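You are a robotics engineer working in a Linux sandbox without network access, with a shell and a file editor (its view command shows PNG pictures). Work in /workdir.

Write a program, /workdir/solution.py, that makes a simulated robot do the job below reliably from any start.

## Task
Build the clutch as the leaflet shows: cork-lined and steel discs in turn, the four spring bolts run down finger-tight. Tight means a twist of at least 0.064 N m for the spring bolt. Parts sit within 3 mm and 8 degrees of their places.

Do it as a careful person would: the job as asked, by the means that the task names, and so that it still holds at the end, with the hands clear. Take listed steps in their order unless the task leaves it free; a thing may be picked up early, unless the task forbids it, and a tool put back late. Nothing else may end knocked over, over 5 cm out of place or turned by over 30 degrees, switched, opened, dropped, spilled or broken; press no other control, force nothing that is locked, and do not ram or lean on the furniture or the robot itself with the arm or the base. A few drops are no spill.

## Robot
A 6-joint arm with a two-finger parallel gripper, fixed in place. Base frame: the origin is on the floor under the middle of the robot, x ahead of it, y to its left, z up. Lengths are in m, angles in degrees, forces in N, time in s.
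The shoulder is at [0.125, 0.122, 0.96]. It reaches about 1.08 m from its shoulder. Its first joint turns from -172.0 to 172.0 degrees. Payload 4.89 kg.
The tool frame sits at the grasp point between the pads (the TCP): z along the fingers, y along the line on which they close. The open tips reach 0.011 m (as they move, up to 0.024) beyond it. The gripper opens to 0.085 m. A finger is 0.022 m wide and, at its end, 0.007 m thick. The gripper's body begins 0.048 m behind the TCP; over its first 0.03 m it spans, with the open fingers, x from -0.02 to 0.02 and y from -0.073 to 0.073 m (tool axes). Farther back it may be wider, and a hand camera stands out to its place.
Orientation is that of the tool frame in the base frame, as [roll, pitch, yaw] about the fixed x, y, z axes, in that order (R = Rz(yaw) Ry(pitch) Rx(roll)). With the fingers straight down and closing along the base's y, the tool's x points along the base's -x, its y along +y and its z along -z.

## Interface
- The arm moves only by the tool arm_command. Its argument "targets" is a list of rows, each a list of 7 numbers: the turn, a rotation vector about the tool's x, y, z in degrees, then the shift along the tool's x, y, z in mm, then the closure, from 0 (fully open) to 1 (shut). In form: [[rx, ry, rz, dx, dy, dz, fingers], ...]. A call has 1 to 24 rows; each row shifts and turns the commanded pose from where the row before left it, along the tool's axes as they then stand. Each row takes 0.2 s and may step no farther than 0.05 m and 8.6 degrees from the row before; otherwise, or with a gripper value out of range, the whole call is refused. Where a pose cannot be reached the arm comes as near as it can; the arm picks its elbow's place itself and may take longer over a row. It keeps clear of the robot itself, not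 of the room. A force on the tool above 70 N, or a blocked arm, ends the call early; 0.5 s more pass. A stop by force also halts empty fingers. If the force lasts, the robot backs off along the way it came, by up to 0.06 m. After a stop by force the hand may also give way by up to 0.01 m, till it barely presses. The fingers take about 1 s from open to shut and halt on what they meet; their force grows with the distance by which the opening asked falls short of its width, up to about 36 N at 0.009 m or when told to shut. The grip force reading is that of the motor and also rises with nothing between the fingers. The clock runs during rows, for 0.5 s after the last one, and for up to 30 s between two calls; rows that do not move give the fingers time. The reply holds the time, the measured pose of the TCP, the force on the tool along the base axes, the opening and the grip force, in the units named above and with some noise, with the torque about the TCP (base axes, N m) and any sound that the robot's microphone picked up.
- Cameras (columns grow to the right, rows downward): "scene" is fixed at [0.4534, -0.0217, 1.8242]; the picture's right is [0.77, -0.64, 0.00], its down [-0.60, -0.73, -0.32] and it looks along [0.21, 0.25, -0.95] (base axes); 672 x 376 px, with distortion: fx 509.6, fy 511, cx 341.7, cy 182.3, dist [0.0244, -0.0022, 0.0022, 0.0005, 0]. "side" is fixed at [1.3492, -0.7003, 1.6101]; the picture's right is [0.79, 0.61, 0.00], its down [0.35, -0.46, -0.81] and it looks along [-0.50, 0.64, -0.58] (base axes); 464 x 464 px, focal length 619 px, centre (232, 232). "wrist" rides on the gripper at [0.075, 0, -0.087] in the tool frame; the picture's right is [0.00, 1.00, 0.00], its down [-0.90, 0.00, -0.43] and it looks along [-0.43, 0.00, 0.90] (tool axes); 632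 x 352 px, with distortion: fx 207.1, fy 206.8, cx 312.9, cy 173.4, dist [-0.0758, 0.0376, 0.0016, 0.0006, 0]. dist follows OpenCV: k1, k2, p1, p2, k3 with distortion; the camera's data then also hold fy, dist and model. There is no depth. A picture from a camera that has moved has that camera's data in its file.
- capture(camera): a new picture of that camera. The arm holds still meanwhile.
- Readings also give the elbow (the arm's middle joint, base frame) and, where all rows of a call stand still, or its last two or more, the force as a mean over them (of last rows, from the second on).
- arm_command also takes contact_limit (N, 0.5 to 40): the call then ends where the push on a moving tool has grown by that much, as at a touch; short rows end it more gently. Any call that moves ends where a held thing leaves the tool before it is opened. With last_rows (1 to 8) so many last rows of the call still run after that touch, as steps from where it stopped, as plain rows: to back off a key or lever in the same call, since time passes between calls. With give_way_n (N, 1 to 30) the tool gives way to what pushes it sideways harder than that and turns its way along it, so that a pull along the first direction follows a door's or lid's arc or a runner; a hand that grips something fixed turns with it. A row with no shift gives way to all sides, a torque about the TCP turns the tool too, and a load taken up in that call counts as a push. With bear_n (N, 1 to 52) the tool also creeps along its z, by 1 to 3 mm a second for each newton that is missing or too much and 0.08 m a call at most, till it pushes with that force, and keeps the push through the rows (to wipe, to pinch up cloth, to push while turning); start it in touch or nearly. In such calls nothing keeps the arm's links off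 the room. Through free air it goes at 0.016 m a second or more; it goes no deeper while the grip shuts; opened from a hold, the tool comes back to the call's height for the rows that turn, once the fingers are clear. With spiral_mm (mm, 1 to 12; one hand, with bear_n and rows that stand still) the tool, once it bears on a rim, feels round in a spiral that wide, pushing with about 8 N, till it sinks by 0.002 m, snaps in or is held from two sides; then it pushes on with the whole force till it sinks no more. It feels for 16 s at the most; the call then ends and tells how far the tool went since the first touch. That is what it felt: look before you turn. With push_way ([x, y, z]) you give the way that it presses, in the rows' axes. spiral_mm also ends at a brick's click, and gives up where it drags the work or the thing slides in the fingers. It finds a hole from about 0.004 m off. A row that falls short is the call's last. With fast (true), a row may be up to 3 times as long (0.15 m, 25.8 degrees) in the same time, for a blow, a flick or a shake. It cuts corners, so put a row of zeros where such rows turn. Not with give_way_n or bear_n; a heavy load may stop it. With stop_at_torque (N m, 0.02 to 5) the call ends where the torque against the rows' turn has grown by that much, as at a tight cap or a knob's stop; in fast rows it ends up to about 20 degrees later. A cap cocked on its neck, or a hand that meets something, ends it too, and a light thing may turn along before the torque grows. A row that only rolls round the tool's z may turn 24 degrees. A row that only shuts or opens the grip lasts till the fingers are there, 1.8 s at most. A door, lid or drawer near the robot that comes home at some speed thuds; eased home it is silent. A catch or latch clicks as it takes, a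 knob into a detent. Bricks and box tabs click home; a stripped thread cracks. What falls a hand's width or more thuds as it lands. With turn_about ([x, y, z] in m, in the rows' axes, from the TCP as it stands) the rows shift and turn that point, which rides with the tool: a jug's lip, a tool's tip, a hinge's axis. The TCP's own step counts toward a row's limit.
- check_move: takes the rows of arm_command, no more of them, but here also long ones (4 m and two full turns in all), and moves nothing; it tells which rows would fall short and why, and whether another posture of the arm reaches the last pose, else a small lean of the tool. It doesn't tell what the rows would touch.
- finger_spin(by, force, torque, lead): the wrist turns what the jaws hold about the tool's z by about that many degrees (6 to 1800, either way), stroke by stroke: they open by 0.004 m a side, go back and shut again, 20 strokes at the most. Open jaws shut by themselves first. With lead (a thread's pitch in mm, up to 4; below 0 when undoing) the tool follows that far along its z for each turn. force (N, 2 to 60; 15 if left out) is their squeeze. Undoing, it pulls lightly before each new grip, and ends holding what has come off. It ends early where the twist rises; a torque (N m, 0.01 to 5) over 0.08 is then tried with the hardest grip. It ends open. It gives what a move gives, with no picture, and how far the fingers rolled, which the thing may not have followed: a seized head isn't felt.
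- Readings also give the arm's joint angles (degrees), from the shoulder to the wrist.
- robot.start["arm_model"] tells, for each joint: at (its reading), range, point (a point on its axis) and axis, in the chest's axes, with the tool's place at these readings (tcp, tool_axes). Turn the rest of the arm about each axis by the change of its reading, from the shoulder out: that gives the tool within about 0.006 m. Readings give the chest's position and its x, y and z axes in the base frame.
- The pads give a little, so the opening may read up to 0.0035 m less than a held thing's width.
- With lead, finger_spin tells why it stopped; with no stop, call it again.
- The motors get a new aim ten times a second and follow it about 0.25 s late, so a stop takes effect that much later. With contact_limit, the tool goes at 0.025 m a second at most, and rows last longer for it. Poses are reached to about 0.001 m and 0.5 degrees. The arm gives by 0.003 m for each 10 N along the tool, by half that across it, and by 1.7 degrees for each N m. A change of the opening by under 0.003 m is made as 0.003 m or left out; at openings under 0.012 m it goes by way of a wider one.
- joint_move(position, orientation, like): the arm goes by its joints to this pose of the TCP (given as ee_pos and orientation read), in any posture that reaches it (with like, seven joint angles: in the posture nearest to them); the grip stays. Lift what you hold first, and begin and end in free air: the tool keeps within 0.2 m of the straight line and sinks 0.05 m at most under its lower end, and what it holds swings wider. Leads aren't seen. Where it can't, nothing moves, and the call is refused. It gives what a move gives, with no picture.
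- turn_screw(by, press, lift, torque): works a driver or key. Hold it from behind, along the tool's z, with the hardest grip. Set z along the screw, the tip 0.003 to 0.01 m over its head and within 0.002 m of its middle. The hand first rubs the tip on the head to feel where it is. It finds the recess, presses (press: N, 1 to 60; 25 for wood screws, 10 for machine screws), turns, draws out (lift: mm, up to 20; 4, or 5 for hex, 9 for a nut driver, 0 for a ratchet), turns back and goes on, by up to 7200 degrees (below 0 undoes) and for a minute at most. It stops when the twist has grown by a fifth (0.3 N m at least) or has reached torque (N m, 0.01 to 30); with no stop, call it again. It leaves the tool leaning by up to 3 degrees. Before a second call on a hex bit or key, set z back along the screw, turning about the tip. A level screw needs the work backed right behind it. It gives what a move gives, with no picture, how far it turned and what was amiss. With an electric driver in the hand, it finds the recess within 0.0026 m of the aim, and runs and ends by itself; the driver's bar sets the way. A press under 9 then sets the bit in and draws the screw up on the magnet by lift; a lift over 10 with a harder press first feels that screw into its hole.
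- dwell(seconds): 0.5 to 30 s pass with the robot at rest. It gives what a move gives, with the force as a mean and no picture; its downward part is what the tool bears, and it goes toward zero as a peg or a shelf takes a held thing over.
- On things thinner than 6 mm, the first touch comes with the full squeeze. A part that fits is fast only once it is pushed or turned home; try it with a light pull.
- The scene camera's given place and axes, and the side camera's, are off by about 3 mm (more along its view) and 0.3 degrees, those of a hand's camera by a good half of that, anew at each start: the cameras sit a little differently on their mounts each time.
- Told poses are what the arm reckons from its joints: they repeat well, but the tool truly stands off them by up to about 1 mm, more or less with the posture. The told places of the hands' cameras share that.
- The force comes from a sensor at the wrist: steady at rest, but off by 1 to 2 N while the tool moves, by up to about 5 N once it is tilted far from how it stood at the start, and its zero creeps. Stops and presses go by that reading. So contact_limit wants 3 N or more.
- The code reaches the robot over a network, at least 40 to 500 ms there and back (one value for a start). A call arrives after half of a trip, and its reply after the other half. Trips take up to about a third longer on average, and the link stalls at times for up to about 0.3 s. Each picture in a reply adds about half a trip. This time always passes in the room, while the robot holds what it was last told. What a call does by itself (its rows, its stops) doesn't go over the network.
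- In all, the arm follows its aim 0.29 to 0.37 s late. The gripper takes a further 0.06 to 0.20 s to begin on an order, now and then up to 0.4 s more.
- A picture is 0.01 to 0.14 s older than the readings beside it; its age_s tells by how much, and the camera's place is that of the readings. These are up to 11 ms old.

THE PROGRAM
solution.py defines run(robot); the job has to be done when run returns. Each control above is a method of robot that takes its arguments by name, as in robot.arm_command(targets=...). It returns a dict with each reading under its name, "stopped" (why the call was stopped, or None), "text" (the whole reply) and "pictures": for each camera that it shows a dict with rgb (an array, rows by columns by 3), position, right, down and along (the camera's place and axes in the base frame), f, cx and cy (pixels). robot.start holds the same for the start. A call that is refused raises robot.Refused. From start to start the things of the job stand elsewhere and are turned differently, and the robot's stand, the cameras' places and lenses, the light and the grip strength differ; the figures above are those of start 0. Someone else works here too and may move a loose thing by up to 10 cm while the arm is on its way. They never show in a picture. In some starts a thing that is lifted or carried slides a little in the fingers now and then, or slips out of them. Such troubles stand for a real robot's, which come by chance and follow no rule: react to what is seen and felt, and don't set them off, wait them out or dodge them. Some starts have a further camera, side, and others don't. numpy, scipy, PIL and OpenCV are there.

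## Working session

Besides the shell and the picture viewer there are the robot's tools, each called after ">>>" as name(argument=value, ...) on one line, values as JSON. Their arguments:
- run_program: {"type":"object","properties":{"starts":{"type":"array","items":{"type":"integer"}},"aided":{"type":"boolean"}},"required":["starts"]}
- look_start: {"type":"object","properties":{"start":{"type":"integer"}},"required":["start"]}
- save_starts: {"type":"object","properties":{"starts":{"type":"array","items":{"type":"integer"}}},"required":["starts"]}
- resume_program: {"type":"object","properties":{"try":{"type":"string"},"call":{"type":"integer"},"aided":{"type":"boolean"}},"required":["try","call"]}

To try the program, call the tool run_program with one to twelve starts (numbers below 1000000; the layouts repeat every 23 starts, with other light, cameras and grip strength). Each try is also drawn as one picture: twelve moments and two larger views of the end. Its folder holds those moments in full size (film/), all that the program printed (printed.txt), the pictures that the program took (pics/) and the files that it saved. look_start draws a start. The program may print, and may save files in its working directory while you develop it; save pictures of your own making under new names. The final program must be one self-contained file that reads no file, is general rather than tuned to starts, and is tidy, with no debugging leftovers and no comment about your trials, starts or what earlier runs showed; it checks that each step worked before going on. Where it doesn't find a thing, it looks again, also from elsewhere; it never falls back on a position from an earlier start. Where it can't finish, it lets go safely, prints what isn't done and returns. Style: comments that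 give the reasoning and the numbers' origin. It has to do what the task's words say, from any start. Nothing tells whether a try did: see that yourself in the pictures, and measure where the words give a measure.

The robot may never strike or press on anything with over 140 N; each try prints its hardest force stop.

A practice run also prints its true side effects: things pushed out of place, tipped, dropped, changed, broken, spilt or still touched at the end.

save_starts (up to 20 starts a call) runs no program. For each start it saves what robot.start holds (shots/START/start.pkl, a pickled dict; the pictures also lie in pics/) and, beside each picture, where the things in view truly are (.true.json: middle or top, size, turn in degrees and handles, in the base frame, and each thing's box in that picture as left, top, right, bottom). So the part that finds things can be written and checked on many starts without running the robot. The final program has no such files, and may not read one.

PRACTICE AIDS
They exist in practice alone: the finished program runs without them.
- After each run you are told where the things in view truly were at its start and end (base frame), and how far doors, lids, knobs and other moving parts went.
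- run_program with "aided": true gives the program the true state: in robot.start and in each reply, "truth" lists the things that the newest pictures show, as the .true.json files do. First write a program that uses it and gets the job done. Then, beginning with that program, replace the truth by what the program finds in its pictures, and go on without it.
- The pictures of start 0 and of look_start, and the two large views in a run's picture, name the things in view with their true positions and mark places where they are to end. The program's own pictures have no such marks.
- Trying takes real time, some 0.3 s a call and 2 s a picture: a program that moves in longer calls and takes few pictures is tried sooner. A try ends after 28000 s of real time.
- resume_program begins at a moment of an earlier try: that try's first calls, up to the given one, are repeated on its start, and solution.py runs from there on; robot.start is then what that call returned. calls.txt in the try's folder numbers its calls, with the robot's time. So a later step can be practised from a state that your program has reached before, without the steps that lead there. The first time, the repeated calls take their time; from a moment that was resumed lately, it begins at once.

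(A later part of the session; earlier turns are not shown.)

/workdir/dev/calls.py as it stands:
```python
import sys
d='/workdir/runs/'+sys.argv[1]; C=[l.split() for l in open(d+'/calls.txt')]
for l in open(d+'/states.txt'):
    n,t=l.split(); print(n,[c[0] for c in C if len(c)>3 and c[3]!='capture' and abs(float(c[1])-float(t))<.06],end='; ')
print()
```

```bash
cd /workdir/dev; cat s9_zfit.py s9_zrun.py x_all.py x_base.py; python3 calls.py 035_start0
```

```text
# ---------------------------------------------------------------- fitting the small parts
# Heights of the parts' lower ends once they are fitted, from the sizes of what they rest on.

PIECE_SEAT = SHAFT_TOP - PUSH_PIECE.stem
BEARING_SEAT = PIECE_SEAT + PUSH_PIECE.steps[1, 1]
PLATE_SEAT = seat_height(len(PACK) - 1) + CORK.thickness / 2
SPRING_SEAT = PLATE_SEAT + PLATE.steps[0, 1]
BOLT_START, BOLT_SEAT, BOLT_PITCH = POST_TOP - 2.5 * MM, POST_TOP - 8 * MM, 1 * MM  # its thread takes 2.5 mm in
TWIST = 0.11  # N m: finger-tight, and well over the 0.064 asked for in spite of the sensor's noise


class Fitter(DiscLayer):
    """Fits the push piece, the bearing, the plate, the springs and the bolts."""

    @staticmethod
    def turned_every_way(pose, part):
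        return [pose @ turn(UP, yaw) for yaw in range(0, 360, part.period or 15)]

    def stands(self, part, near):
        """Frames in which the part can stand: with its stem in a hole of the block, or on the bare bench."""
        if not part.stem:
            return [level(spot) for spot in self.free_spots(near)[:4]]
        holes = apply(self.block, BLOCK_HOLES[[2, 1, 3] if part is BOLT else [4, 0]])
        return [level(hole - part.stem * UP) for hole in holes]

    def confirm_stand(self, part, stand):
        """The stand as measured from above, or None if its hole is not there or not of the stem's size."""
        if not part.stem:
            return stand
        hole = apply(stand, (0, 0, part.stem))
        view = self.look(hole, 0.15, self.toward_robot(hole), 3, leeway=180)
        if view is None:
            return None
        fits = [find_bore(view, hole, 5 * MM, radius=radius, rim=8 * MM) for radius in (2.75 * MM, 3.75 * MM)]
        (point, match), (_, other) = fits if part is BOLT else fits[::-1]
        if DEBUG: DEBUG('hole', np.round([match, other], 2))
        return level(point - part.stem * UP) if match > max(other, 0.8) else None

    def park(self, stand):
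        """Stands the held part there and returns it; what will not stand there is laid on the bench."""
        part = self.held.part
        if stand is None or not self.insert(self.turned_every_way(stand, part), part.stem):
            self.put_down()
            return None
        self.let_go()
        self.loose.append(Thing(part, stand))
        return self.loose[-1]

    def stand_up(self, thing):
        """Stands a lying part up; returns it if it stands. One that cannot be taken by its head is laid out first."""
        part, tried = thing.part, False
        for stand in self.stands(part, thing.middle):
            seats = self.turned_every_way(stand, part)

            def usable(tool):
                return self.placing(seats, self.hold_of(thing, tool), part.width, part.stem + 12 * MM) is not None

            grasp = self.roomiest(self.head_grasps(thing), thing, usable)
            if grasp is not None:
                stand, tried = self.confirm_stand(part, stand), True
                if stand is not None:
                    return self.park(stand) if self.take(thing, *grasp) else None
        if tried:
            self.block = find_block(self.overview(), self.kit)[0]
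        else:
            self.bring_out(thing)
        return None

    def sees_on(self, part, seat):
        """Whether two slanting pictures show the part on this seat."""
        middle, front = part.middle(seat), azimuth(-self.kit[:3, 1])
        self.arm.open_to(FULL_OPENING)
        views = [view for side in (-45, 45) if (view := self.look(middle, 0.16, front + side, 30, leeway=45))]
        if not views:
            return False
        images = [part.images(view, self.kit) for view in views]
        pose, match = part.fit(views, images, level(seat[:3, 3], azimuth(seat[:3, 0])), np.eye(4), 2 * MM, 2.0, count=48, rounds=5)
        if DEBUG: DEBUG('sees', part.name, round(float(match), 2), round(sideways(pose, seat) * 1000, 1)); self.note(part)
        return match > 0.3 and sideways(pose, seat) < 2.5 * MM

    def bring_to(self, part, seat, depth):
        """Brings a part of this kind to its seat; tells whether the fingers now hold it there."""
        seats = self.turned_every_way(seat, part)
        thing = self.find(part)
        thing = thing if thing.upright else self.stand_up(thing)
        if thing is None:
            return False

        def usable(tool):
            return self.placing(seats, self.hold_of(thing, tool), part.width, depth + 12 * MM) is not None

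        grasp = self.roomiest(self.head_grasps(thing), thing, usable)
        if grasp is None:
            self.haul(thing)
        elif self.take(thing, *grasp):
            if self.insert(seats, depth):
                return True
            stands = (self.confirm_stand(part, stand) for stand in self.stands(part, thing.middle))
            self.park(next((stand for stand in stands if stand is not None), None))
        return False

    def fit(self, part, place, height, depth, finish=None):
        """Fits one part: sets it on at this height, going in by `depth`, and then has `finish` drive it home."""
        seat = self.kit @ shift(*place[:2], height)
        for _ in range(12):
            try:
                done = self.bring_to(part, seat, depth)
                if done:
                    self.let_go() if part is not BOLT else self.forget_load()
            except Lost:
                if DEBUG: DEBUG('LOST', self.arm.reply['time'], (apply(inverse(self.kit), self.arm.pose[:3, 3]) * 1000).round())
                over_seat = sideways(self.arm.pose @ self.held.pose, seat) < 5 * MM
                self.recover()
                self.loose.append(Thing(part, self.taken.pose))  # most often it drops back to where it was
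                done = over_seat and self.sees_on(part, seat)
                self.loose = self.loose[:-1] if done else self.loose
            home = (finish(seat) if finish else seat) if done else None
            if home is not None:
                self.fitted.append(Thing(part, home))
                self.wanted[part] -= 1
                if DEBUG: self.sees_on(part, home)
                return
        raise GiveUp(f"the {part.name} will not go into its place")

    def press_bearing(self, seat):
        """The bearing is a push fit: two fingertips astride the pin press it home, the arm's give setting the force."""
        arm, opening = self.arm, 14 * MM
        tools = [pads_at(self.kit @ level((0, 0, BEARING_SEAT + BEARING.length), yaw), opening) for yaw in range(0, 360, 90)]
        home = self.easiest(tools, opening, 0.0, self.solids(but=self.basket)[:1])
        arm.open_to(opening)
        above = moved(home, 18 * MM * UP)
        self.travel(above, 5 * MM)
        arm.settle(above, lambda pose: sideways(pose, home), 0.4 * MM)
        rest = arm.force[2]
        arm.line(moved(home, -3 * MM * UP), step=3 * MM, contact_limit=4)
        for _ in range(14):  # 2.5 mm more is some 7 N more
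            short, force = (arm.pose - home)[2, 3], arm.force[2] - rest
            if force > (35 if short < 1.5 * MM else 55):
                break
            arm.send([moved(arm.aim, -2.5 * MM * UP)] * 2)
        if DEBUG: DEBUG('pressed', round(short * 1000, 1), round(force))
        arm.line(moved(above, 0.015 * UP), step=8 * MM)
        if short > 2.5 * MM:
            raise GiveUp("the release bearing will not go home")
        return self.kit @ shift(z=BEARING_SEAT) if short > -3 * MM else None

    def head_height(self, over):
        """Feels with the shut fingertips how far the bolt under this tool pose stands above its seat."""
        arm = self.arm
        tight = pads_at(level((*over[:2, 3], self.bench + BOLT_SEAT + BOLT.length), azimuth(over[:3, 0])), 0)
        arm.line(moved(tight, 16 * MM * UP), step=8 * MM)
        arm.open_to(0)
        arm.line(moved(tight, -5 * MM * UP), step=1.5 * MM, contact_limit=4)
        proud = (arm.pose - tight)[2, 3]
        arm.line(moved(tight, 16 * MM * UP), step=8 * MM)
        return proud

    def run_down(self, seat):
        """Spins the bolt down till the twist rises, and feels whether its head is down as well."""
        arm, proud = self.arm, BOLT_START - BOLT_SEAT
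        tight = seat @ shift(z=-proud)
        tools = [pads_at(pose @ shift(z=BOLT.grip + 0.5 * MM), BOLT.width) for pose in self.turned_every_way(tight, BOLT)]
        tool = self.easiest(tools, BOLT.width, 0.0)
        for _ in range(3):
            stops = 0
            for _ in range(6):
                if arm.width > BOLT.width + 3 * MM or arm.width < 5 * MM:
                    arm.open_to(BOLT.width + 8 * MM)
                    self.approach_head(moved(tool, proud * UP))
                reply = arm.read(self.robot.finger_spin(by=1800, torque=TWIST, lead=BOLT_PITCH / MM))
                arm.anchor()
                arm.closure = 1 - arm.width / FULL_OPENING
                proud = max(proud - BOLT_PITCH * reply["fingers rolled"] / 360, 0)
                stops += "twist" in (reply["stopped"] or "")
                if DEBUG: DEBUG(' spin', reply["fingers rolled"], round((arm.pose - tool)[2, 3] * 1000, 1), arm.width, reply["stopped"])
                if stops == 2:  # a second try at the same twist shows that the first stop was no passing jerk
                    break
            arm.line(moved(arm.aim, 0.016 * UP), step=8 * MM)
            proud = self.head_height(tool)
            if DEBUG: DEBUG(' head', round(proud * 1000, 1))
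            if proud < -3.5 * MM:
                return None
            if stops == 2 and proud < 2 * MM:
                return tight
        raise GiveUp("a spring bolt will not run down")

    def approach_head(self, tool):
        arm = self.arm
        above = moved(tool, (arm.aim - tool)[2, 3] * UP)
        arm.glide(self.swing(arm.aim, above))
        arm.line(tool, step=3 * MM, contact_limit=5)


def steps(robot):
    """The leaflet's steps, each with its name."""
    plan = [(f"{kind.name} {index + 1} of the pack", robot.lay_disc, (index,)) for index, kind in enumerate(PACK)]
    plan += [("the push piece", robot.fit, (PUSH_PIECE, (0, 0), PIECE_SEAT, PUSH_PIECE.stem)),
             ("the release bearing", robot.fit, (BEARING, (0, 0), BEARING_SEAT + 7.5 * MM, 4 * MM, robot.press_bearing)),
             ("the pressure plate", robot.fit, (PLATE, (0, 0), PLATE_SEAT, POST_TOP - PLATE_SEAT))]
    plan += [(f"spring {n + 1}", robot.fit, (SPRING, post, SPRING_SEAT, POST_TOP - SPRING_SEAT)) for n, post in enumerate(POSTS)]
    plan += [(f"spring bolt {n + 1}", robot.fit, (BOLT, POSTS[k], BOLT_START, 3 * MM, robot.run_down)) for n, k in enumerate((0, 2, 1, 3))]
    return plan

class X(Fitter):
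    def note(m,tag):
        L=m.robot
        if not L.truth: return
        K=inverse(m.kit)
        def show(t): return (apply(K,t['centre'])*1000).round(1),t['tilt'],round(t['yaw']-azimuth(m.kit[:3,0]))
        if tag=='hold':
            if L.at!=L.now: m.capture()
            P=m.arm.pose@m.held.pose; mid=m.held.part.middle(P); t=[t for t in L.truth if m.held.part.name in t['name']]
            if t:
                t=min(t,key=lambda t:np.linalg.norm(t['centre']-mid)); DEBUG('   T',(m.arm.pose[:3,:3].T@(t['centre']-mid)*1000).round(1),t['tilt'],'model tilt',round(tilt_of(P)))
        else:
            t=[t for t in L.truth if (tag.name if tag else m.kind.name) in t['name'] and np.hypot(*apply(K,t['centre'])[:2])<.06]
            if t: DEBUG('   T',*([*show(max(t,key=lambda t:t['centre'][2]))] if not tag else [show(x)[:2] for x in t]))
ONLY=None
def run(robot):
    global DEBUG
    import traceback,time
    out=open('out.txt','w',buffering=1); DEBUG=lambda *a: print(*a,file=out)
    np.set_printoptions(suppress=True,precision=2)
    try:
        L,m,a,first=begin(robot,X)
        for n,(name,step,args) in enumerate(steps(m)):
            if n<first or (ONLY and n not in ONLY): continue
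            save_state(L,m,n); L.tag=f's{n}'; DEBUG('==',n,name,L.n,round(L.now),round(time.process_time()))
            if n<9: m.kind=PACK[n]
            step(*args)
        m.look(apply(m.kit,(0,0,.08)),.17,azimuth(-m.kit[:3,1]),40); DEBUG('DONE',round(L.now),round(time.process_time()))
    except Exception as e: DEBUG('END',repr(e),'' if isinstance(e,GiveUp) else traceback.format_exc()[-900:])


import pickle, inspect, os
class Log:
    def __init__(s, robot):
        s.r = robot; s.start = robot.start; s.Refused = robot.Refused; s.n = 0; s.tag = ''; s.truth = robot.start.get('truth', []); s.last = robot.start; s.now = robot.start['time']; s.at = -1
    def capture(s, camera):
        r = s.r.capture(camera=camera); s.n += 1; s.at = s.now; s.truth = [dict(t, tilt=min(t['tilt'], 180 - t['tilt']), flipped=t['tilt'] > 90) for t in r.get('truth', [])]
        names = [f.function for f in inspect.stack()[1:7] if f.function not in ('capture', '<listcomp>', '<genexpr>')]
        p = dict(r['pictures'][camera]); p['truth'] = s.truth; p['who'] = names; p['tag'] = s.tag; p['width'] = s.last['grip_width']
        p['ee'] = (s.last['ee_pos'], s.last['orientation']); p['camera'] = camera
        if getattr(s, 'job', None) is not None: p['mount'] = s.job.mount; p['kit'] = s.job.kit; p['extra'] = s.__dict__.get('extra'); p['fix'] = {k: getattr(s.job, k, None) for k in ('rack', 'block', 'leaflet')}
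        pickle.dump(p, open(f'c{s.n:03d}_{s.tag}.pkl', 'wb'))
        return r
    def __getattr__(s, k):
        f = getattr(s.r, k)
        def g(**a):
            r = f(**a); s.last = r; s.now = r['time']
            open('calls.log', 'a').write(f"{r['time']:.1f} {s.tag} {k} {({x: y for x, y in a.items() if x != 'targets'})} rows {len(a.get('targets', []))} | " + r['text'].replace('\n', '; ') + '\n')
            return r
        return g
def restore(robot, d, cls):
    import glob
    L=Log(robot); m=L.job=cls(L); p=pickle.load(open(sorted(glob.glob(f'/workdir/runs/{d}/c*.pkl'))[-1],'rb'))
    m.kit=p['kit']; m.mount=p['mount']; m.bench=m.kit[2,3]; m.__dict__.update(p['fix'])
    m.top=Solid(m.kit@shift(-.116,.15,-1),.584,.345,2)
    if robot.start['grip_force']>20: m.arm.closure=1.0
    np.set_printoptions(suppress=True,precision=2)
    return L,m,m.arm
def truths(L,m,*names):
    return [(t['name'][:5],(apply(inverse(m.kit),t['centre'])*1000).round(1).tolist(),t['tilt'],round(t['yaw']-azimuth(m.kit[:3,0]))) for t in L.truth if any(n in t['name'] for n in names)]
def save_state(L,m,n):
    parts={k:v for k,v in globals().items() if isinstance(v,(Part,DiscKind))}; nm={v:k for k,v in parts.items()}
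    S={k:v for k,v in m.__dict__.items() if k in('kit','mount','bench','rack','block','leaflet','racked')}
    S['top']=(m.top.pose,*m.top.half,m.top.height); S['wanted']={nm[p]:c for p,c in m.wanted.items()}
    for k in ('loose','fitted'): S[k]=[(nm[t.part],t.pose,t.match) for t in getattr(m,k)]
    if hasattr(m,'first'): S['first']=m.first
    S['n']=n; S['time']=L.now; S['closure']=m.arm.closure; S['aim']=m.arm.aim; S['ee']=L.last['ee_pos']
    pickle.dump(S,open(f'state{n}.pkl','wb')); open('states.txt','a').write(f'{n} {L.now}\n')
def begin(robot,cls):
    import glob
    L=Log(robot); m=L.job=cls(L); np.set_printoptions(suppress=True,precision=2)
    if robot.start['time']<1:
        L.tag='find'; m.survey(); return L,m,m.arm,0
    for f in sorted(glob.glob('/workdir/runs/*/state[0-9]*.pkl'))[::-1]:
        S=pickle.load(open(f,'rb'))
        if abs(S['time']-robot.start['time'])<.3 and np.abs(np.subtract(S['ee'],robot.start.get('ee_pos',S['ee']))).max()<.001: break
    else: raise SystemExit('no state')
    d=os.path.dirname(f); first=S.pop('first',d)
    m.first_views=[]; m.first=first
    for g in sorted(glob.glob(first+'/c*_find.pkl')):
        p=pickle.load(open(g,'rb'))
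        if 'overview' in p['who']: V=View(p,p['mount']); V.blank_hand(p['width']); m.first_views.append(V)
    G=globals(); m.top=Solid(*S.pop('top')); m.wanted={G[k]:c for k,c in S.pop('wanted').items()}
    for k in ('loose','fitted'): setattr(m,k,[Thing(G[p],q,r) for p,q,r in S.pop(k)])
    m.arm.closure=S.pop('closure'); m.arm.aim=S.pop('aim'); m.__dict__.update(S)
    return L,m,m.arm,S['n']
0 ['47']; 1 ['76']; 2 ['95']; 3 ['122']; 4 ['140']; 5 ['158']; 6 ['176']; 7 ['195']; 8 ['213']; 9 ['234']; 10 ['261']; 11 ['302']; 12 ['325']; 13 ['350']; 14 ['376']; 15 ['407']; 16 ['432']; 
```

```bash
cd /workdir/dev; ./build.sh x_base.py x_all.py; cat sum.sh step.sh kl.py build.sh; cat s7_survey.py
```

```text
2086 ../solution.py
#!/bin/bash
# one line per start: how it ended, with the troubles met
for d in /workdir/runs/$1*; do echo "## $(basename $d): $(grep -E '^==' $d/out.txt | tail -1 | cut -c1-30) | $(grep -E '^(END|DONE)' $d/out.txt | cut -c1-150) | lost at: $(awk '/^==/{s=$2} /^LOST/{printf s" "}' $d/out.txt) press $(grep -c '^press ' $d/out.txt) shuffle $(grep -c '^shuffle' $d/out.txt) spiral $(grep -c '^ spiral' $d/out.txt)"; done
#!/bin/bash
# step.sh run_startN from [to]
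awk -v a=$2 -v b=${3:-$2} '/^==/{s=$2} s!="" && s>=a && s<=b' /workdir/runs/$1/out.txt | sed -E 's/stopped in row [0-9]+: //; s/the force on the tool changed by as much as was asked/TOUCH/; s/; the commanded pose (now lies on the row.s line, as far along as the tool got|is now the measured one)//; s/the twist at the wrist rose to the torque asked for/TIGHT/; s/array//g; s/ +/ /g' | cut -c1-${4:-170}
# kl.py run_startN tag [from] [n]: calls in the kit frame
from common import *
import re
d='/workdir/runs/'+sys.argv[1]; kit=load(sorted(glob.glob(d+'/c*.pkl'))[-1])['kit']; K=inverse(kit)
L=[l for l in open(d+'/calls.log') if l.split()[1]==sys.argv[2]]; a=int(sys.argv[3]) if len(sys.argv)>3 else 0
for i,l in list(enumerate(L))[a:][:int(sys.argv[4]) if len(sys.argv)>4 else 99]:
    g=lambda k:json.loads(re.search(k+r': (\[[^\]]*\]|[-0-9.]+)',l).group(1))
    R=K[:3,:3]@Rotation.from_euler('xyz',g('orientation'),degrees=True).as_matrix()
    tail=' '.join(re.findall(r'(stopped[^;]*|heard[^;]*)',l)).replace('the force on the tool changed by as much as was asked','TOUCH').strip()
    print(i,l.split('|')[0].replace('arm_command','').replace(sys.argv[2],'').replace("'contact_limit': ",'cl'),(apply(K,g('ee_pos'))*1000).round().astype(int),R[:,2].round(2),np.round(g('contact_force')).astype(int),g('grip_width'),tail[:70])
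#!/bin/bash
cd /workdir/dev; cat s[0-9]*_*.py "$@" > ../solution.py; python3 -m py_compile ../solution.py && wc -l ../solution.py


# ---------------------------------------------------------------- finding out where everything stands

class Thing:
    """A loose part, where it was last seen."""

    def __init__(self, part, pose, match=1.0):
        self.part, self.pose, self.match = part, pose, match

    @property
    def middle(self):
        return self.part.middle(self.pose)

    @property
    def upright(self):
        return self.pose[2, 2] > np.cos(np.radians(12))


class Surveyor(Mover):
    """Finds the kit, what stands round it and the loose parts, and calibrates the hand's camera."""

    def __init__(self, robot):
        super().__init__(robot)
        self.kit = self.leaflet = self.rack = self.block = self.top = None
        self.racked = set(range(-4, 5))
        self.wanted = {PLATE: 1, BEARING: 1, SPRING: 4, BOLT: 4, PUSH_PIECE: 1}  # the plainest to see come first
        self.loose, self.fitted, self.first_views = [], [], []

    def basket(self):
        foot = self.kit[:3, 3]
        return [Solid.cylinder(foot, GEAR_RADIUS, GEAR_TOP), Solid.cylinder(foot, BASKET_RADIUS, SHAFT_TOP),
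                Solid.cylinder(foot, BASKET_RADIUS, BASKET_TOP, 36.5 * MM), *self.posts()]

    def posts(self):
        return [Solid.cylinder(apply(self.kit, post * (1, 1, 0)), 5 * MM, POST_TOP) for post in POSTS]

    def surroundings(self):
        """What stands up from the bench and the base, but for the basket."""
        solids = [Solid(leaflet_sheet(self.leaflet) @ shift(y=0.1, z=-0.015), LEAFLET_HALF, 0.1, LEAFLET_LENGTH + 0.015),
                  Solid(self.rack, *RACK_HALF, RACK_TOP)]
        solids += [Solid.cylinder(apply(self.kit, corner), 7.5 * MM, BASE_TOP + 5 * MM) for corner in BASE_SCREWS]
        solids += [Solid(self.rack @ shift(slot * RACK_PITCH - 4 * MM, 0, RACK_CENTRE) @ turn(EY, 90), *[64 * MM] * 2, 8 * MM, 64 * MM)
                   for slot in self.racked]
        return solids + ([] if self.block is None else [Solid(self.block, *BLOCK_HALF, BLOCK_TOP)])

    def solids(self, but=None):
        if self.rack is None:  # nothing is known yet but that the leaflet is the tallest thing on the bench
            return [Solid(frame((0, 0, self.bench)), 2, 2, 0.265)]
        parts = [solid for thing in self.loose + self.fitted if thing is not but for solid in thing.part.solids(thing.pose)]
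        return [Solid(self.kit, *BASE_HALF, BASE_TOP), *([] if but == self.basket else self.basket()), *self.surroundings(), *parts]

    def toward_robot(self, point):
        return azimuth(self.kinematics.shoulder - point)

    def find_kit(self):
        """Looks for the blue base from afar, with the arm swung aside where it hides it, and confirms it from above."""
        self.arm.open_to(FULL_OPENING)
        self.arm.line(self.raised(self.arm.aim, self.bench + 0.36))
        home = self.arm.joints
        for aside in (0, 40, -40, 80, -80):
            if aside:
                self.travel(self.kinematics.pose(home + (aside, 0, 0, 0, 0, 0)))
            views = [self.capture(camera) for camera in self.robot.start["pictures"]]
            guesses = sorted((found for view in views for found in base_candidates(view, self.bench)), key=lambda f: -f[0])
            for _, guess in guesses[:3]:
                above = self.look(guess[:3, 3], 0.45, self.toward_robot(guess[:3, 3]), leeway=90)
                for _, kit in base_candidates(above, self.bench) if above else []:
                    if np.linalg.norm(kit[:3, 3] - guess[:3, 3]) < 0.06:
                        faces_robot = (kit[:3, 3] - self.kinematics.shoulder) @ kit[:3, 1] > 0
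                        self.kit = kit if faces_robot else kit @ turn(UP, 180)
                        return above
        raise GiveUp("the clutch basket is nowhere to be seen")

    def survey(self):
        views, scene = [self.find_kit()], self.capture("scene")
        ahead = azimuth(self.kit[:3, 1])
        views += [view for side in (-90, 90) if (view := self.look(apply(self.kit, (0, 0.1, 0)), 0.45, ahead + side, leeway=60))]
        self.leaflet, match = find_leaflet(views + [scene], self.kit)
        if match < 0.15:
            raise GiveUp("the leaflet, which the arm has to keep clear of, is not to be made out")
        self.rack, match = find_rack(views, self.kit)
        if match < 0.03:
            raise GiveUp("the rack of discs is not to be made out")
        self.calibrate()
        views = self.first_views = self.overview()
        self.top = bench_top(views, self.kit)
        self.block, match = find_block(views, self.kit)
        if match < 0.35:
            raise GiveUp("the block with the holes is not to be made out")
        self.take_stock(views)

    def calibrate(self):
        """Views from all round fix the camera's mount across the tool; near, far and slanting ones fix it along it."""
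        views, front = [], azimuth(-self.kit[:3, 1])
        for distance, side, slant in [(0.17, 90, 12), (0.16, 135, 15), (0.17, 45, 40), (0.25, 0, 12), (0.16, 0, 0),
                                      (0.17, -45, 40), (0.17, -90, 12), (0.16, -135, 15)]:
            view = self.look(apply(self.kit, (0, 0, POST_TOP)), distance, front + side, slant)
            if view is not None:
                match, kit = match_posts(view, self.kit)
                if match > 0.6:
                    views.append(view)
                    self.kit = kit
        if len(views) < 4:
            raise GiveUp("the four posts of the hub are not to be made out")
        self.mount, self.kit, error = calibrate(views, self.kit)
        if error > 0.6:
            raise GiveUp("the pictures of the hub do not agree with each other")
        self.bench = self.kit[2, 3]
        for fixture in (self.leaflet, self.rack):
            fixture[2, 3] = self.bench

    def overview(self, aside=0.0):
        """Pictures of the whole bench from so near that a bolt is some 15 pixels across."""
        front, along = azimuth(-self.kit[:3, 1]) + aside, np.arange(-0.36, 0.37, 0.18)
        places = [(u, -0.1, 12) for u in along] + [(u, 0.12, 20) for u in along[::-1]]
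        views = [self.look(apply(self.kit, (u, v, 0)), 0.27, front, slant, leeway=120) for u, v, slant in places]
        return [view for view in views if view is not None]

    def supports(self, point):
        """The heights of what may carry a part near this point."""
        tops = [Solid(self.kit, *BASE_HALF, BASE_TOP), Solid(self.block, *BLOCK_HALF, BLOCK_TOP), Solid(self.rack, *RACK_HALF, RACK_TOP)]
        outside = [top.distance(np.array([*point[:2], self.bench + top.height])) for top in tops]
        return [self.bench] + [self.bench + top.height for top, out in zip(tops, outside) if out < 6 * MM]

    def recognise(self, part, views, point, reach, **effort):
        """The best fit of the part near the point, of all the ways in which it can rest there."""
        images, rests = [part.images(view, self.kit) for view in views], part.rests()
        ways = [(level((*point[:2], height)), rest) for height in self.supports(point) for rest in rests]
        ways += [(level(hole - part.stem * UP), rests[0]) for hole in apply(self.block, BLOCK_HOLES)
                 if part.stem and np.linalg.norm((hole - point)[:2]) < reach]
        return Thing(part, *max((part.fit(views, images, *way, reach, **effort) for way in ways), key=lambda fit: fit[1]))

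    @staticmethod
    def nearest_seeing(views, point, count):
        seeing = [view for view in views if np.isfinite(view.sample(point)).all()]
        return sorted(seeing, key=lambda view: np.linalg.norm(view.position - point))[:count]

    def take_stock(self, views):
        """Finds the parts that are still wanted: spots of their colour, confirmed by their outline."""
        views = [view.without(self.basket() + self.surroundings()) for view in views]
        self.loose = []
        for part, count in self.wanted.items():
            patch = Patch(self.kit @ shift(z=min(part.length / 2, 12 * MM)), 0.55, 0.28, 2 * MM)
            allowed, tried = self.top.distance(patch.points) < -5 * MM, []
            found = spots(views, [part.images(view, self.kit)[1] for view in views], patch, part.radius, count + 4, allowed)
            for strength, point in found if count else []:
                if strength > 0.1 and all(np.linalg.norm((point - thing.middle)[:2]) > 15 * MM for thing in self.loose + tried):
                    seeing = self.nearest_seeing(views, point, 3)
                    tried += [self.recognise(part, seeing, point, 12 * MM, count=72, rounds=8)] if seeing else []
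            tried.sort(key=lambda thing: -thing.match)
            for thing in tried:
                apart = all(np.linalg.norm(thing.middle - other.middle) > 12 * MM for other in self.loose)
                if thing.match > 0.2 and apart and sum(other.part is part for other in self.loose) < count:
                    self.loose.append(thing)
            if DEBUG: DEBUG(part.name, [(round(float(t.match), 2), *(apply(inverse(self.kit), t.middle) * 1000).round().astype(int).tolist(), round(np.degrees(np.arccos(np.clip(t.pose[2, 2], -1, 1))))) for t in tried])
            views = [view.without([solid for thing in self.loose if thing.part is part for solid in part.solids(thing.pose)])
                     for view in views]
```

>>> resume_program(try="035_start0", call=432, aided=true)

```text
start 0: the program ran to its end; ended at 1228 s after 207 calls; force stops 0; side effects: none; picture: runs/036_start0/film.png
truly, at the start (base frame, m): cork-lined disc middle [0.392, 0.463, 0.819], turned 45.0 degrees; steel disc middle [0.499, 0.357, 0.818], turned 135.0 degrees; cork-lined disc middle [0.414, 0.442, 0.819], turned 45.0 degrees; steel disc middle [0.52, 0.336, 0.818], turned 135.0 degrees; cork-lined disc middle [0.435, 0.421, 0.819], turned 45.0 degrees; steel disc middle [0.541, 0.315, 0.818], turned 135.0 degrees; cork-lined disc middle [0.456, 0.4, 0.819], turned 45.0 degrees; steel disc middle [0.562, 0.294, 0.818], turned -45.0 degrees; cork-lined disc middle [0.477, 0.378, 0.819], turned 45.0 degrees; push piece middle [0.927, -0.165, 0.765], turned 24.0 degrees; release bearing middle [0.869, -0.216, 0.754], turned 91.0 degrees; pressure plate middle [0.851, 0.079, 0.76], turned -44.0 degrees; clutch spring middle [0.921, 0.137, 0.763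], turned 102.0 degrees; clutch spring middle [0.887, -0.118, 0.763], turned -145.0 degrees; clutch spring middle [0.518, 0.161, 0.763], turned 2.0 degrees; clutch spring middle [0.983, -0.128, 0.763], turned -7.0 degrees
truly, at the end (base frame, m):
```

```bash
cd /workdir/dev; ./step.sh 036_start0 16 19
```

```text
== 16 spring bolt 1 0 858 1
inspect spring bolt [0.47 0.45] [275.1 221.6 10. ] -0.32
haul [-0.13 0.48 -0.87]
take spring bolt there 0.44 None width 18.5 0.0183 err [-0.4 -0.2 -0. -0. 1.7 0. ]
inspect spring bolt [0.46 0.51 0.49] [184.5 151.7 10. ] -0.32
take spring bolt there 0.53 None width 18.0 0.0188 err [ 0.1 -0. -0.1 2.4 -1.7 1.8]
inspect spring bolt [0.48 0.43 0.51] [179.5 152.5 10. ] -0.32
take spring bolt there 0.53 None width 18.0 0.0183 err [-0. -0.3 -0.6 0. -0. 4.8]
inspect spring bolt [0.46 0.46 0.47] [179. 151.3 10. ] -0.32
take spring bolt there 0.51 None width 18.0 0.0188 err [ 0.4 0.2 -0.5 1.9 -3.5 0.4]
inspect spring bolt [0.51 0.45 0.51] [180.4 151.3 10. ] -0.32
take spring bolt there 0.49 None width 18.0 0.0188 err [ 0. 0.4 -0.5 1.9 -0. -4.4]
inspect spring bolt [0.49 0.43 0.48] [180. 151.3 10. ] -0.32
take spring bolt there 0.53 None width 18.0 0.0188 err [ 0.5 0.3 -0.1 3. -1.7 -1.5]
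inspect spring bolt [0.53 0.42 0.49] [179.9 150.9 10. ] -0.32
take spring bolt there 0.5 None width 18.0 0.0188 err [ 0.2 -0.1 -0.3 -2.9 1.7 -3.2]
inspect spring bolt [0.52 0.42 0.52] [179.4 151.3 10. ] -0.32
take spring bolt there 0.5 None width 18.0 0.0188 err [ 0.2 0.1 -0.3 3.9 1.7 1.2]
inspect spring bolt [0.49 0.47 0.5 ] [180.1 150.9 10. ] -0.32
take spring bolt there 0.55 None width 18.0 0.0188 err [ 0.2 -0.1 -0.1 1.8 -3.5 0.1]
inspect spring bolt [0.52 0.47 0.43] [180.1 152.1 10. ] -0.32
take spring bolt there 0.55 None width 18.0 0.0188 err [-0.2 0.3 0.1 1.1 -3.5 -1.7]
inspect spring bolt [0.52 0.47 0.49] [179.9 152. 10. ] -0.32
take spring bolt there 0.53 None width 18.0 0.0188 err [ 0.1 -0.2 -0.1 -3.8 -1.8 4. ]
inspect spring bolt [0.5 0.46 0.49] [179.7 151.6 10. ] -0.32
take spring bolt there 0.55 None width 18.0 0.0188 err [ 0.3 0.3 -0.2 -1. -0. 2.1]
END GiveUp('the spring bolt will not go into its place') 
```

View /workdir/runs/036_start0/film.png

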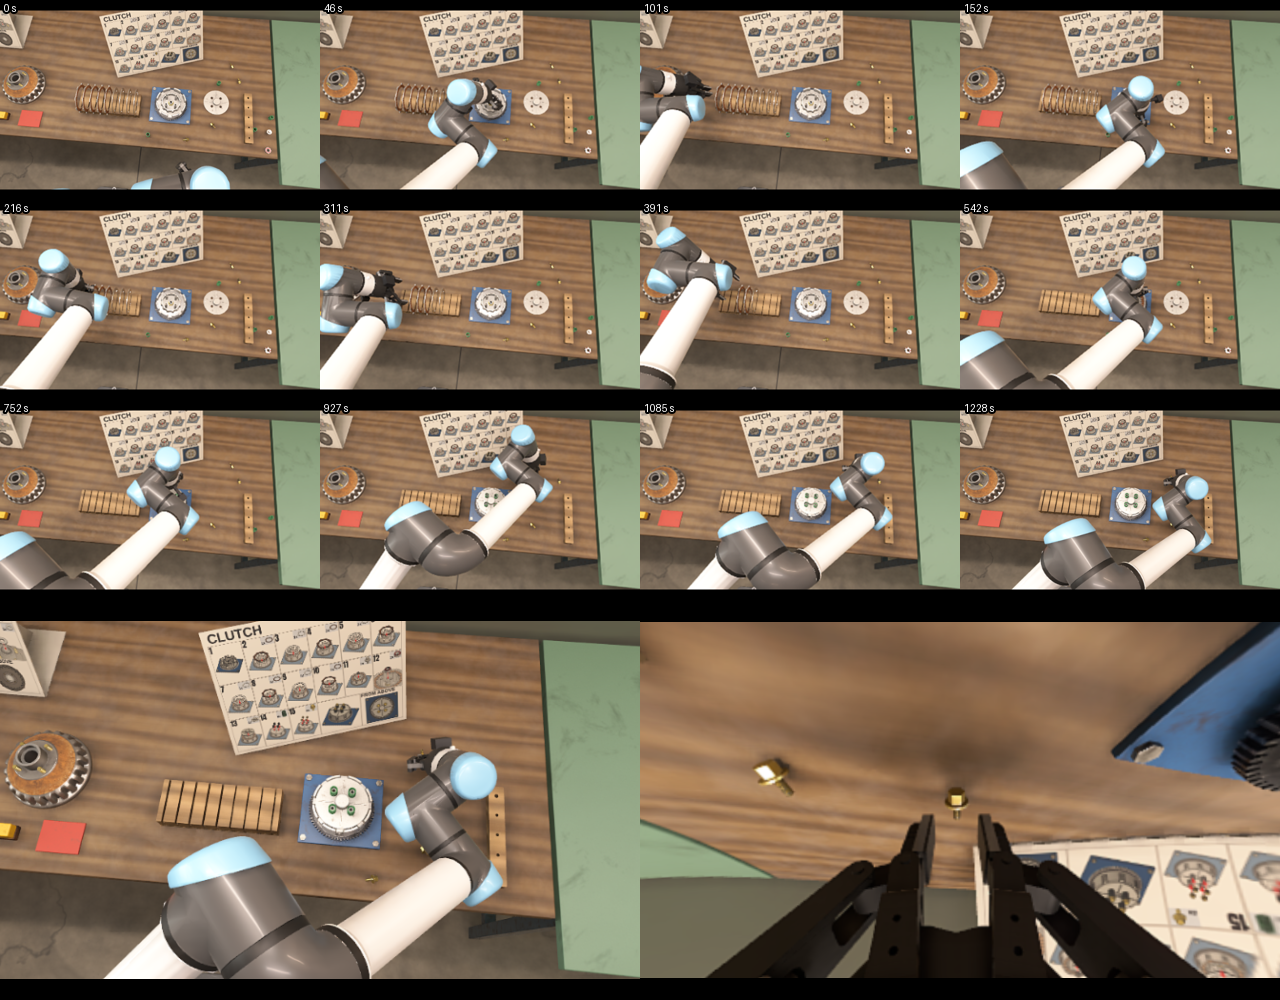

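```bash
cd /workdir/dev; cat s5_parts.py; python3 kl.py 036_start0 s16 16 26; grep -n "def bring_out" -A32 x_small.py | head -60
```

```text
# ---------------------------------------------------------------- seeing the small parts

def edge_strength(view, image, points, tangents):
    """How clearly the image changes across the curves through these points: about 0 by chance, 0.7 at most."""
    pixels = view.project(points)
    along = view.project(points + tangents * MM) - pixels
    step = along[..., ::-1] * (1, -1) / (np.linalg.norm(along, axis=-1, keepdims=True) + 1e-9)
    contrast = np.linalg.norm(read_pixels(image, pixels - step) - read_pixels(image, pixels + step), axis=-1)
    return np.nan_to_num(contrast / (contrast + 0.2) - 0.3)


class Part:
    """A turned part. `steps` are (from, to, radius) along its z, which points up once it is fitted; `marks` are
    further circles (x, y, z, radius) that show on it; the pads hold its last step down to z = `grip`. All in mm."""

    def __init__(self, name, colour, steps, grip, marks=(), coloured=None, period=None):
        self.name, self.colour, self.grip, self.period = name, colour, grip * MM, period
        self.steps = np.array(steps) * MM
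        self.radius, self.length, self.width = self.steps[:, 2].max(), self.steps[-1, 1], 2 * self.steps[-1, 2]
        self.reversible, self.stem = len(steps) == 1, self.steps[0, 1] if len(steps) == 3 else 0.0
        rims = [(0, 0, z, r) for low, high, r in steps for z in (low, high)
                if not any(a <= z <= b and wider > r for a, b, wider in steps)]
        rings = [(np.array([x, y, z]) * MM, r * MM, circle(1, int(6 + 1.2 * min(r, 25)))) for x, y, z, r in [*rims, *marks]]
        self.rims = np.vstack([middle + r * around for middle, r, around in rings])
        self.rim_tangents = np.cross(UP, np.vstack([around for _, _, around in rings]))
        self.stations = np.array([(z, r) for low, high, r in self.steps for z in np.arange(low + 1.5 * MM, high, 2 * MM)])
        self.surface = np.vstack([circle(r, 24, z) for low, high, r in self.steps for z in np.linspace(low, high, 4)])
        self.inside = np.vstack([circle(r * MM, 8, z * MM) for z, r in coloured] if coloured else
                                [circle(0.7 * r, 6, z, 7e3 * z) for z, r in self.stations])

    def rests(self):
        """Its frames on a level support: standing, then lying on each side of its convex outline, then upside down."""
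        outline = np.array([(z, r) for low, high, r in self.steps for z in (low, high)])
        tilts = np.radians(np.arange(0, 180.1, 0.1))
        touching = np.argmin(np.outer(np.cos(tilts), outline[:, 0]) - np.outer(np.sin(tilts), outline[:, 1]), axis=1)
        sides = [k for k in np.flatnonzero(np.diff(touching)) if 10 < k < 1790
                 and np.linalg.norm(outline[touching[k]] - outline[touching[k + 1]]) > 5 * MM]
        poses = [turn(EY, tilt) @ shift(z=-self.length / 2) for tilt in (0, *np.degrees(tilts[sides]), 180)]
        return [self.resting(pose) for pose in (poses[:2] if self.reversible else poses)]

    def resting(self, pose, height=0.0):
        return moved(pose, (height - apply(pose, self.surface)[:, 2].min()) * UP)

    def middle(self, pose):
        return apply(pose, (0, 0, self.length / 2))

    def solids(self, pose):
        return [Solid(pose @ shift(z=low), r, r, high - low, r) for low, high, r in self.steps]

    def hidden(self, points, eye):
        """Which points the part itself hides from the eye; both are given in the part's frame."""
        ray, hidden = eye - points, False
        nearest = -(points[..., :2] * ray[..., :2]).sum(-1) / ((ray[..., :2] ** 2).sum(-1) + 1e-12)
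        for low, high, radius in self.steps + np.array([0.2, -0.2, -0.3]) * MM:
            ends = np.array([(z - points[..., 2]) / (ray[..., 2] + 1e-12) for z in (low, high)])
            at = np.clip(nearest, np.maximum(ends.min(axis=0), 0), ends.max(axis=0))
            hidden |= (ends.max(axis=0) > 0) & (np.linalg.norm((points + at[..., None] * ray)[..., :2], axis=-1) < radius)
        return hidden

    def images(self, view, kit):
        relative = wood_relative(view, kit)
        return relative * np.float32([0.7, 0.7, 1]), self.colour(*np.moveaxis(relative, -1, 0))

    def evidence(self, poses, views, images):
        """For each pose, the edges found along its visible outlines, and its colour found inside them."""
        axes, origins, total = poses[:, :3, :3].transpose(0, 2, 1), poses[:, None, :3, 3], 0
        for view, (edges, colour) in zip(views, images):
            eye = (view.position - origins) @ poses[:, :3, :3]
            side = np.cross(UP, eye) / np.linalg.norm(np.cross(UP, eye), axis=-1, keepdims=True)
            flanks = [self.stations[:, :1] * UP + way * self.stations[:, 1:] * side for way in (-1, 1)]
            points = np.concatenate([np.broadcast_to(self.rims, (len(poses), *self.rims.shape)), *flanks], axis=1)
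            tangents = np.vstack([self.rim_tangents, np.tile(UP, (2 * len(self.stations), 1))])
            shown = ~self.hidden(points, eye)
            strength = edge_strength(view, edges, origins + points @ axes, tangents @ axes)
            total = total + (strength * shown).sum(axis=1) / shown.sum(axis=1)
            total = total + 0.3 * np.nan_to_num(view.sample(origins + self.inside @ axes, colour)).mean(axis=1)
        return total / len(views)

    def fit(self, views, images, stand, rest, reach, yaw_spread=120.0, **effort):
        """The best pose of the part resting that way within about `reach` of the level frame `stand`."""
        def poses(rows):
            return stand @ nudges(np.column_stack([rows[:, :2], np.zeros((len(rows), 3)), rows[:, 2]])) @ rest

        if self.period is None and abs(rest[2, 2]) > 0.99:
            yaw_spread = 0
        spread = np.array([reach / 2, reach / 2, np.radians(yaw_spread)])
        row, value = search(lambda rows: self.evidence(poses(rows), views, images), np.zeros(3), spread, **effort)
        return poses(row[None])[0], value


PUSH_PIECE = Part("push piece", grey, [(0, 15.5, 3.4), (15.5, 19.5, 11), (19.5, 30.5, 6)], grip=21)
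BEARING = Part("release bearing", red, [(0, 9, 12)], grip=2.5, coloured=[(9, 9), (0, 9)],
               marks=[(0, 0, z, r) for z in (0, 9) for r in (6, 7.6, 10.4)])
PLATE = Part("pressure plate", grey, [(0, 5, 57.7), (5, 20, 15.5)], grip=10, coloured=[(5, 20), (5, 40), (5, 52)],
             marks=[(x, y, 5, 5.4) for x, y, _ in POSTS / MM], period=90)
SPRING = Part("spring", green, [(0, 26, 8.3)], grip=14, marks=[(0, 0, z, 5.8) for z in (0, 26)])
BOLT = Part("spring bolt", gold, [(0, 16, 2.4), (16, 18, 9), (18, 27, 6)], grip=19.2)


def spots(views, images, patch, radius, count, allowed):
    """The `count` best allowed places of the patch at which the images show a spot of about that radius."""
    layers, ring = [], np.round(circle((radius + 10 * MM) / patch.cell, 16)[:, :2]).astype(int)
    for view, image in zip(views, images):
        flat = view.sample(patch.points, image)
        known, total = (cv2.GaussianBlur(layer, (0, 0), 0.45 * radius / patch.cell)
                        for layer in (np.isfinite(flat).astype(np.float32), np.nan_to_num(flat)))
        near = cv2.GaussianBlur(np.nan_to_num(flat), (0, 0), 1.5)
        around = np.sort([np.roll(near, step, axis=(0, 1)) for step in ring], axis=0)[-5]
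        layers.append(np.where(known > 0.6, total / (known + 1e-6) - around, np.nan))
    score, found = np.where(allowed, known_mean(layers, 1.0), -1), []
    for _ in range(count):
        row, column, value = peak(score)
        found.append((value, patch.point(row, column)))
        score[np.linalg.norm(patch.points - found[-1][1], axis=-1) < radius + 8 * MM] = -1
    return found


def bench_top(views, kit):
    """The stretch of wood round the kit, as a flat solid."""
    patch = Patch(kit, 0.7, 0.5, 4 * MM)
    wood = known_mean([view.sample(patch.points, wooden(*np.moveaxis(wood_relative(view, kit), -1, 0))) for view in views])
    ends = []
    for along, share in ((patch.x[0], wood[np.abs(patch.y[:, 0]) < 0.17].mean(axis=0)),
                         (patch.y[:, 0], wood[:, np.abs(patch.x[0]) < 0.45].mean(axis=1))):
        runs = ndimage.label(share > 0.2)[0]
        ends.append(along[runs == runs[len(runs) // 2]][[0, -1]])
    return Solid(kit @ shift(*np.mean(ends, axis=1), -1), *np.diff(ends)[:, 0] / 2, 2)
16 901.4   {} rows 1  [179 159  87] [-0.05  0.36 -0.93] [-1  0 -1] 0.0267 
17 903.0   {} rows 4  [194 132  61] [-0.15  0.31 -0.94] [0 0 0] 0.0267 
18 904.1   {} rows 2  [195 131  62] [-0.15  0.3  -0.94] [-1  0  0] 0.0267 
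19 906.5   {cl4} rows 6  [189 142  29] [-0.15  0.31 -0.94] [-1  0  0] 0.0267 
20 907.8   {} rows 1  [189 142  29] [-0.15  0.31 -0.94] [-1  0  0] 0.0188 
21 909.3   {} rows 4  [189 142  54] [-0.15  0.31 -0.94] [-1  0 -1] 0.0188 
22 911.2   {} rows 6  [182 137  49] [-0.1   0.48 -0.87] [ 0  0 -1] 0.0188 
23 913.2   {cl4} rows 6  [182 138  29] [-0.1   0.48 -0.87] [-1  0  0] 0.0188 
24 914.5   {} rows 1  [182 138  29] [-0.1   0.48 -0.87] [-1  0  0] 0.0276 
25 916.2   {} rows 5  [187 121  60] [-0.1   0.48 -0.87] [ 0  0 -1] 0.0276 
26 920.1   {} rows 15  [133 153  70] [ 0.15 -0.01 -0.99] [0 0 0] 0.0276 
27 926.0   {} rows 24  [186 150  84] [ 0.35 -0.02 -0.94] [0 0 0] 0.0276 
28 927.3   {} rows 3  [189 150  85] [ 0.37 -0.02 -0.93] [ 0  0 -1] 0.0276 
29 931.5   {} rows 16  [179 159  85] [-0.05  0.36 -0.93] [-1  0 -1] 0.0276 
30 934.0   {} rows 1  [179 160  85] [-0.04  0.36 -0.93] [ 0  0 -1] 0.0276 
31 935.1   {} rows 2  [185 130  62] [-0.08  0.33 -0.94] [0 0 0] 0.0276 
32 937.4   {cl4} rows 6  [182 142  28] [-0.08  0.33 -0.94] [0 0 0] 0.0276 
33 939.1   {} rows 1  [182 142  29] [-0.08  0.33 -0.94] [0 0 0] 0.0183 
34 940.6   {} rows 4  [182 142  54] [-0.08  0.33 -0.94] [ 0  0 -1] 0.0183 
35 942.4   {} rows 5  [182 137  50] [-0.1   0.47 -0.88] [-1  0 -1] 0.0183 
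36 944.3   {cl4} rows 6  [182 137  30] [-0.1   0.47 -0.88] [-1  0  0] 0.0183 
37 945.6   {} rows 1  [182 137  30] [-0.1   0.47 -0.88] [0 0 0] 0.0276 
38 947.3   {} rows 5  [187 120  61] [-0.1   0.47 -0.88] [-1  0 -1] 0.0276 
39 951.3   {} rows 15  [132 152  70] [ 0.15 -0.01 -0.99] [0 1 0] 0.0276 
40 957.2   {} rows 24  [186 150  83] [ 0.35 -0.02 -0.94] [ 0  1 -1] 0.0276 
41 958.5   {} rows 3  [190 149  84] [ 0.36 -0.02 -0.93] [ 0  0 -1] 0.0276 
```

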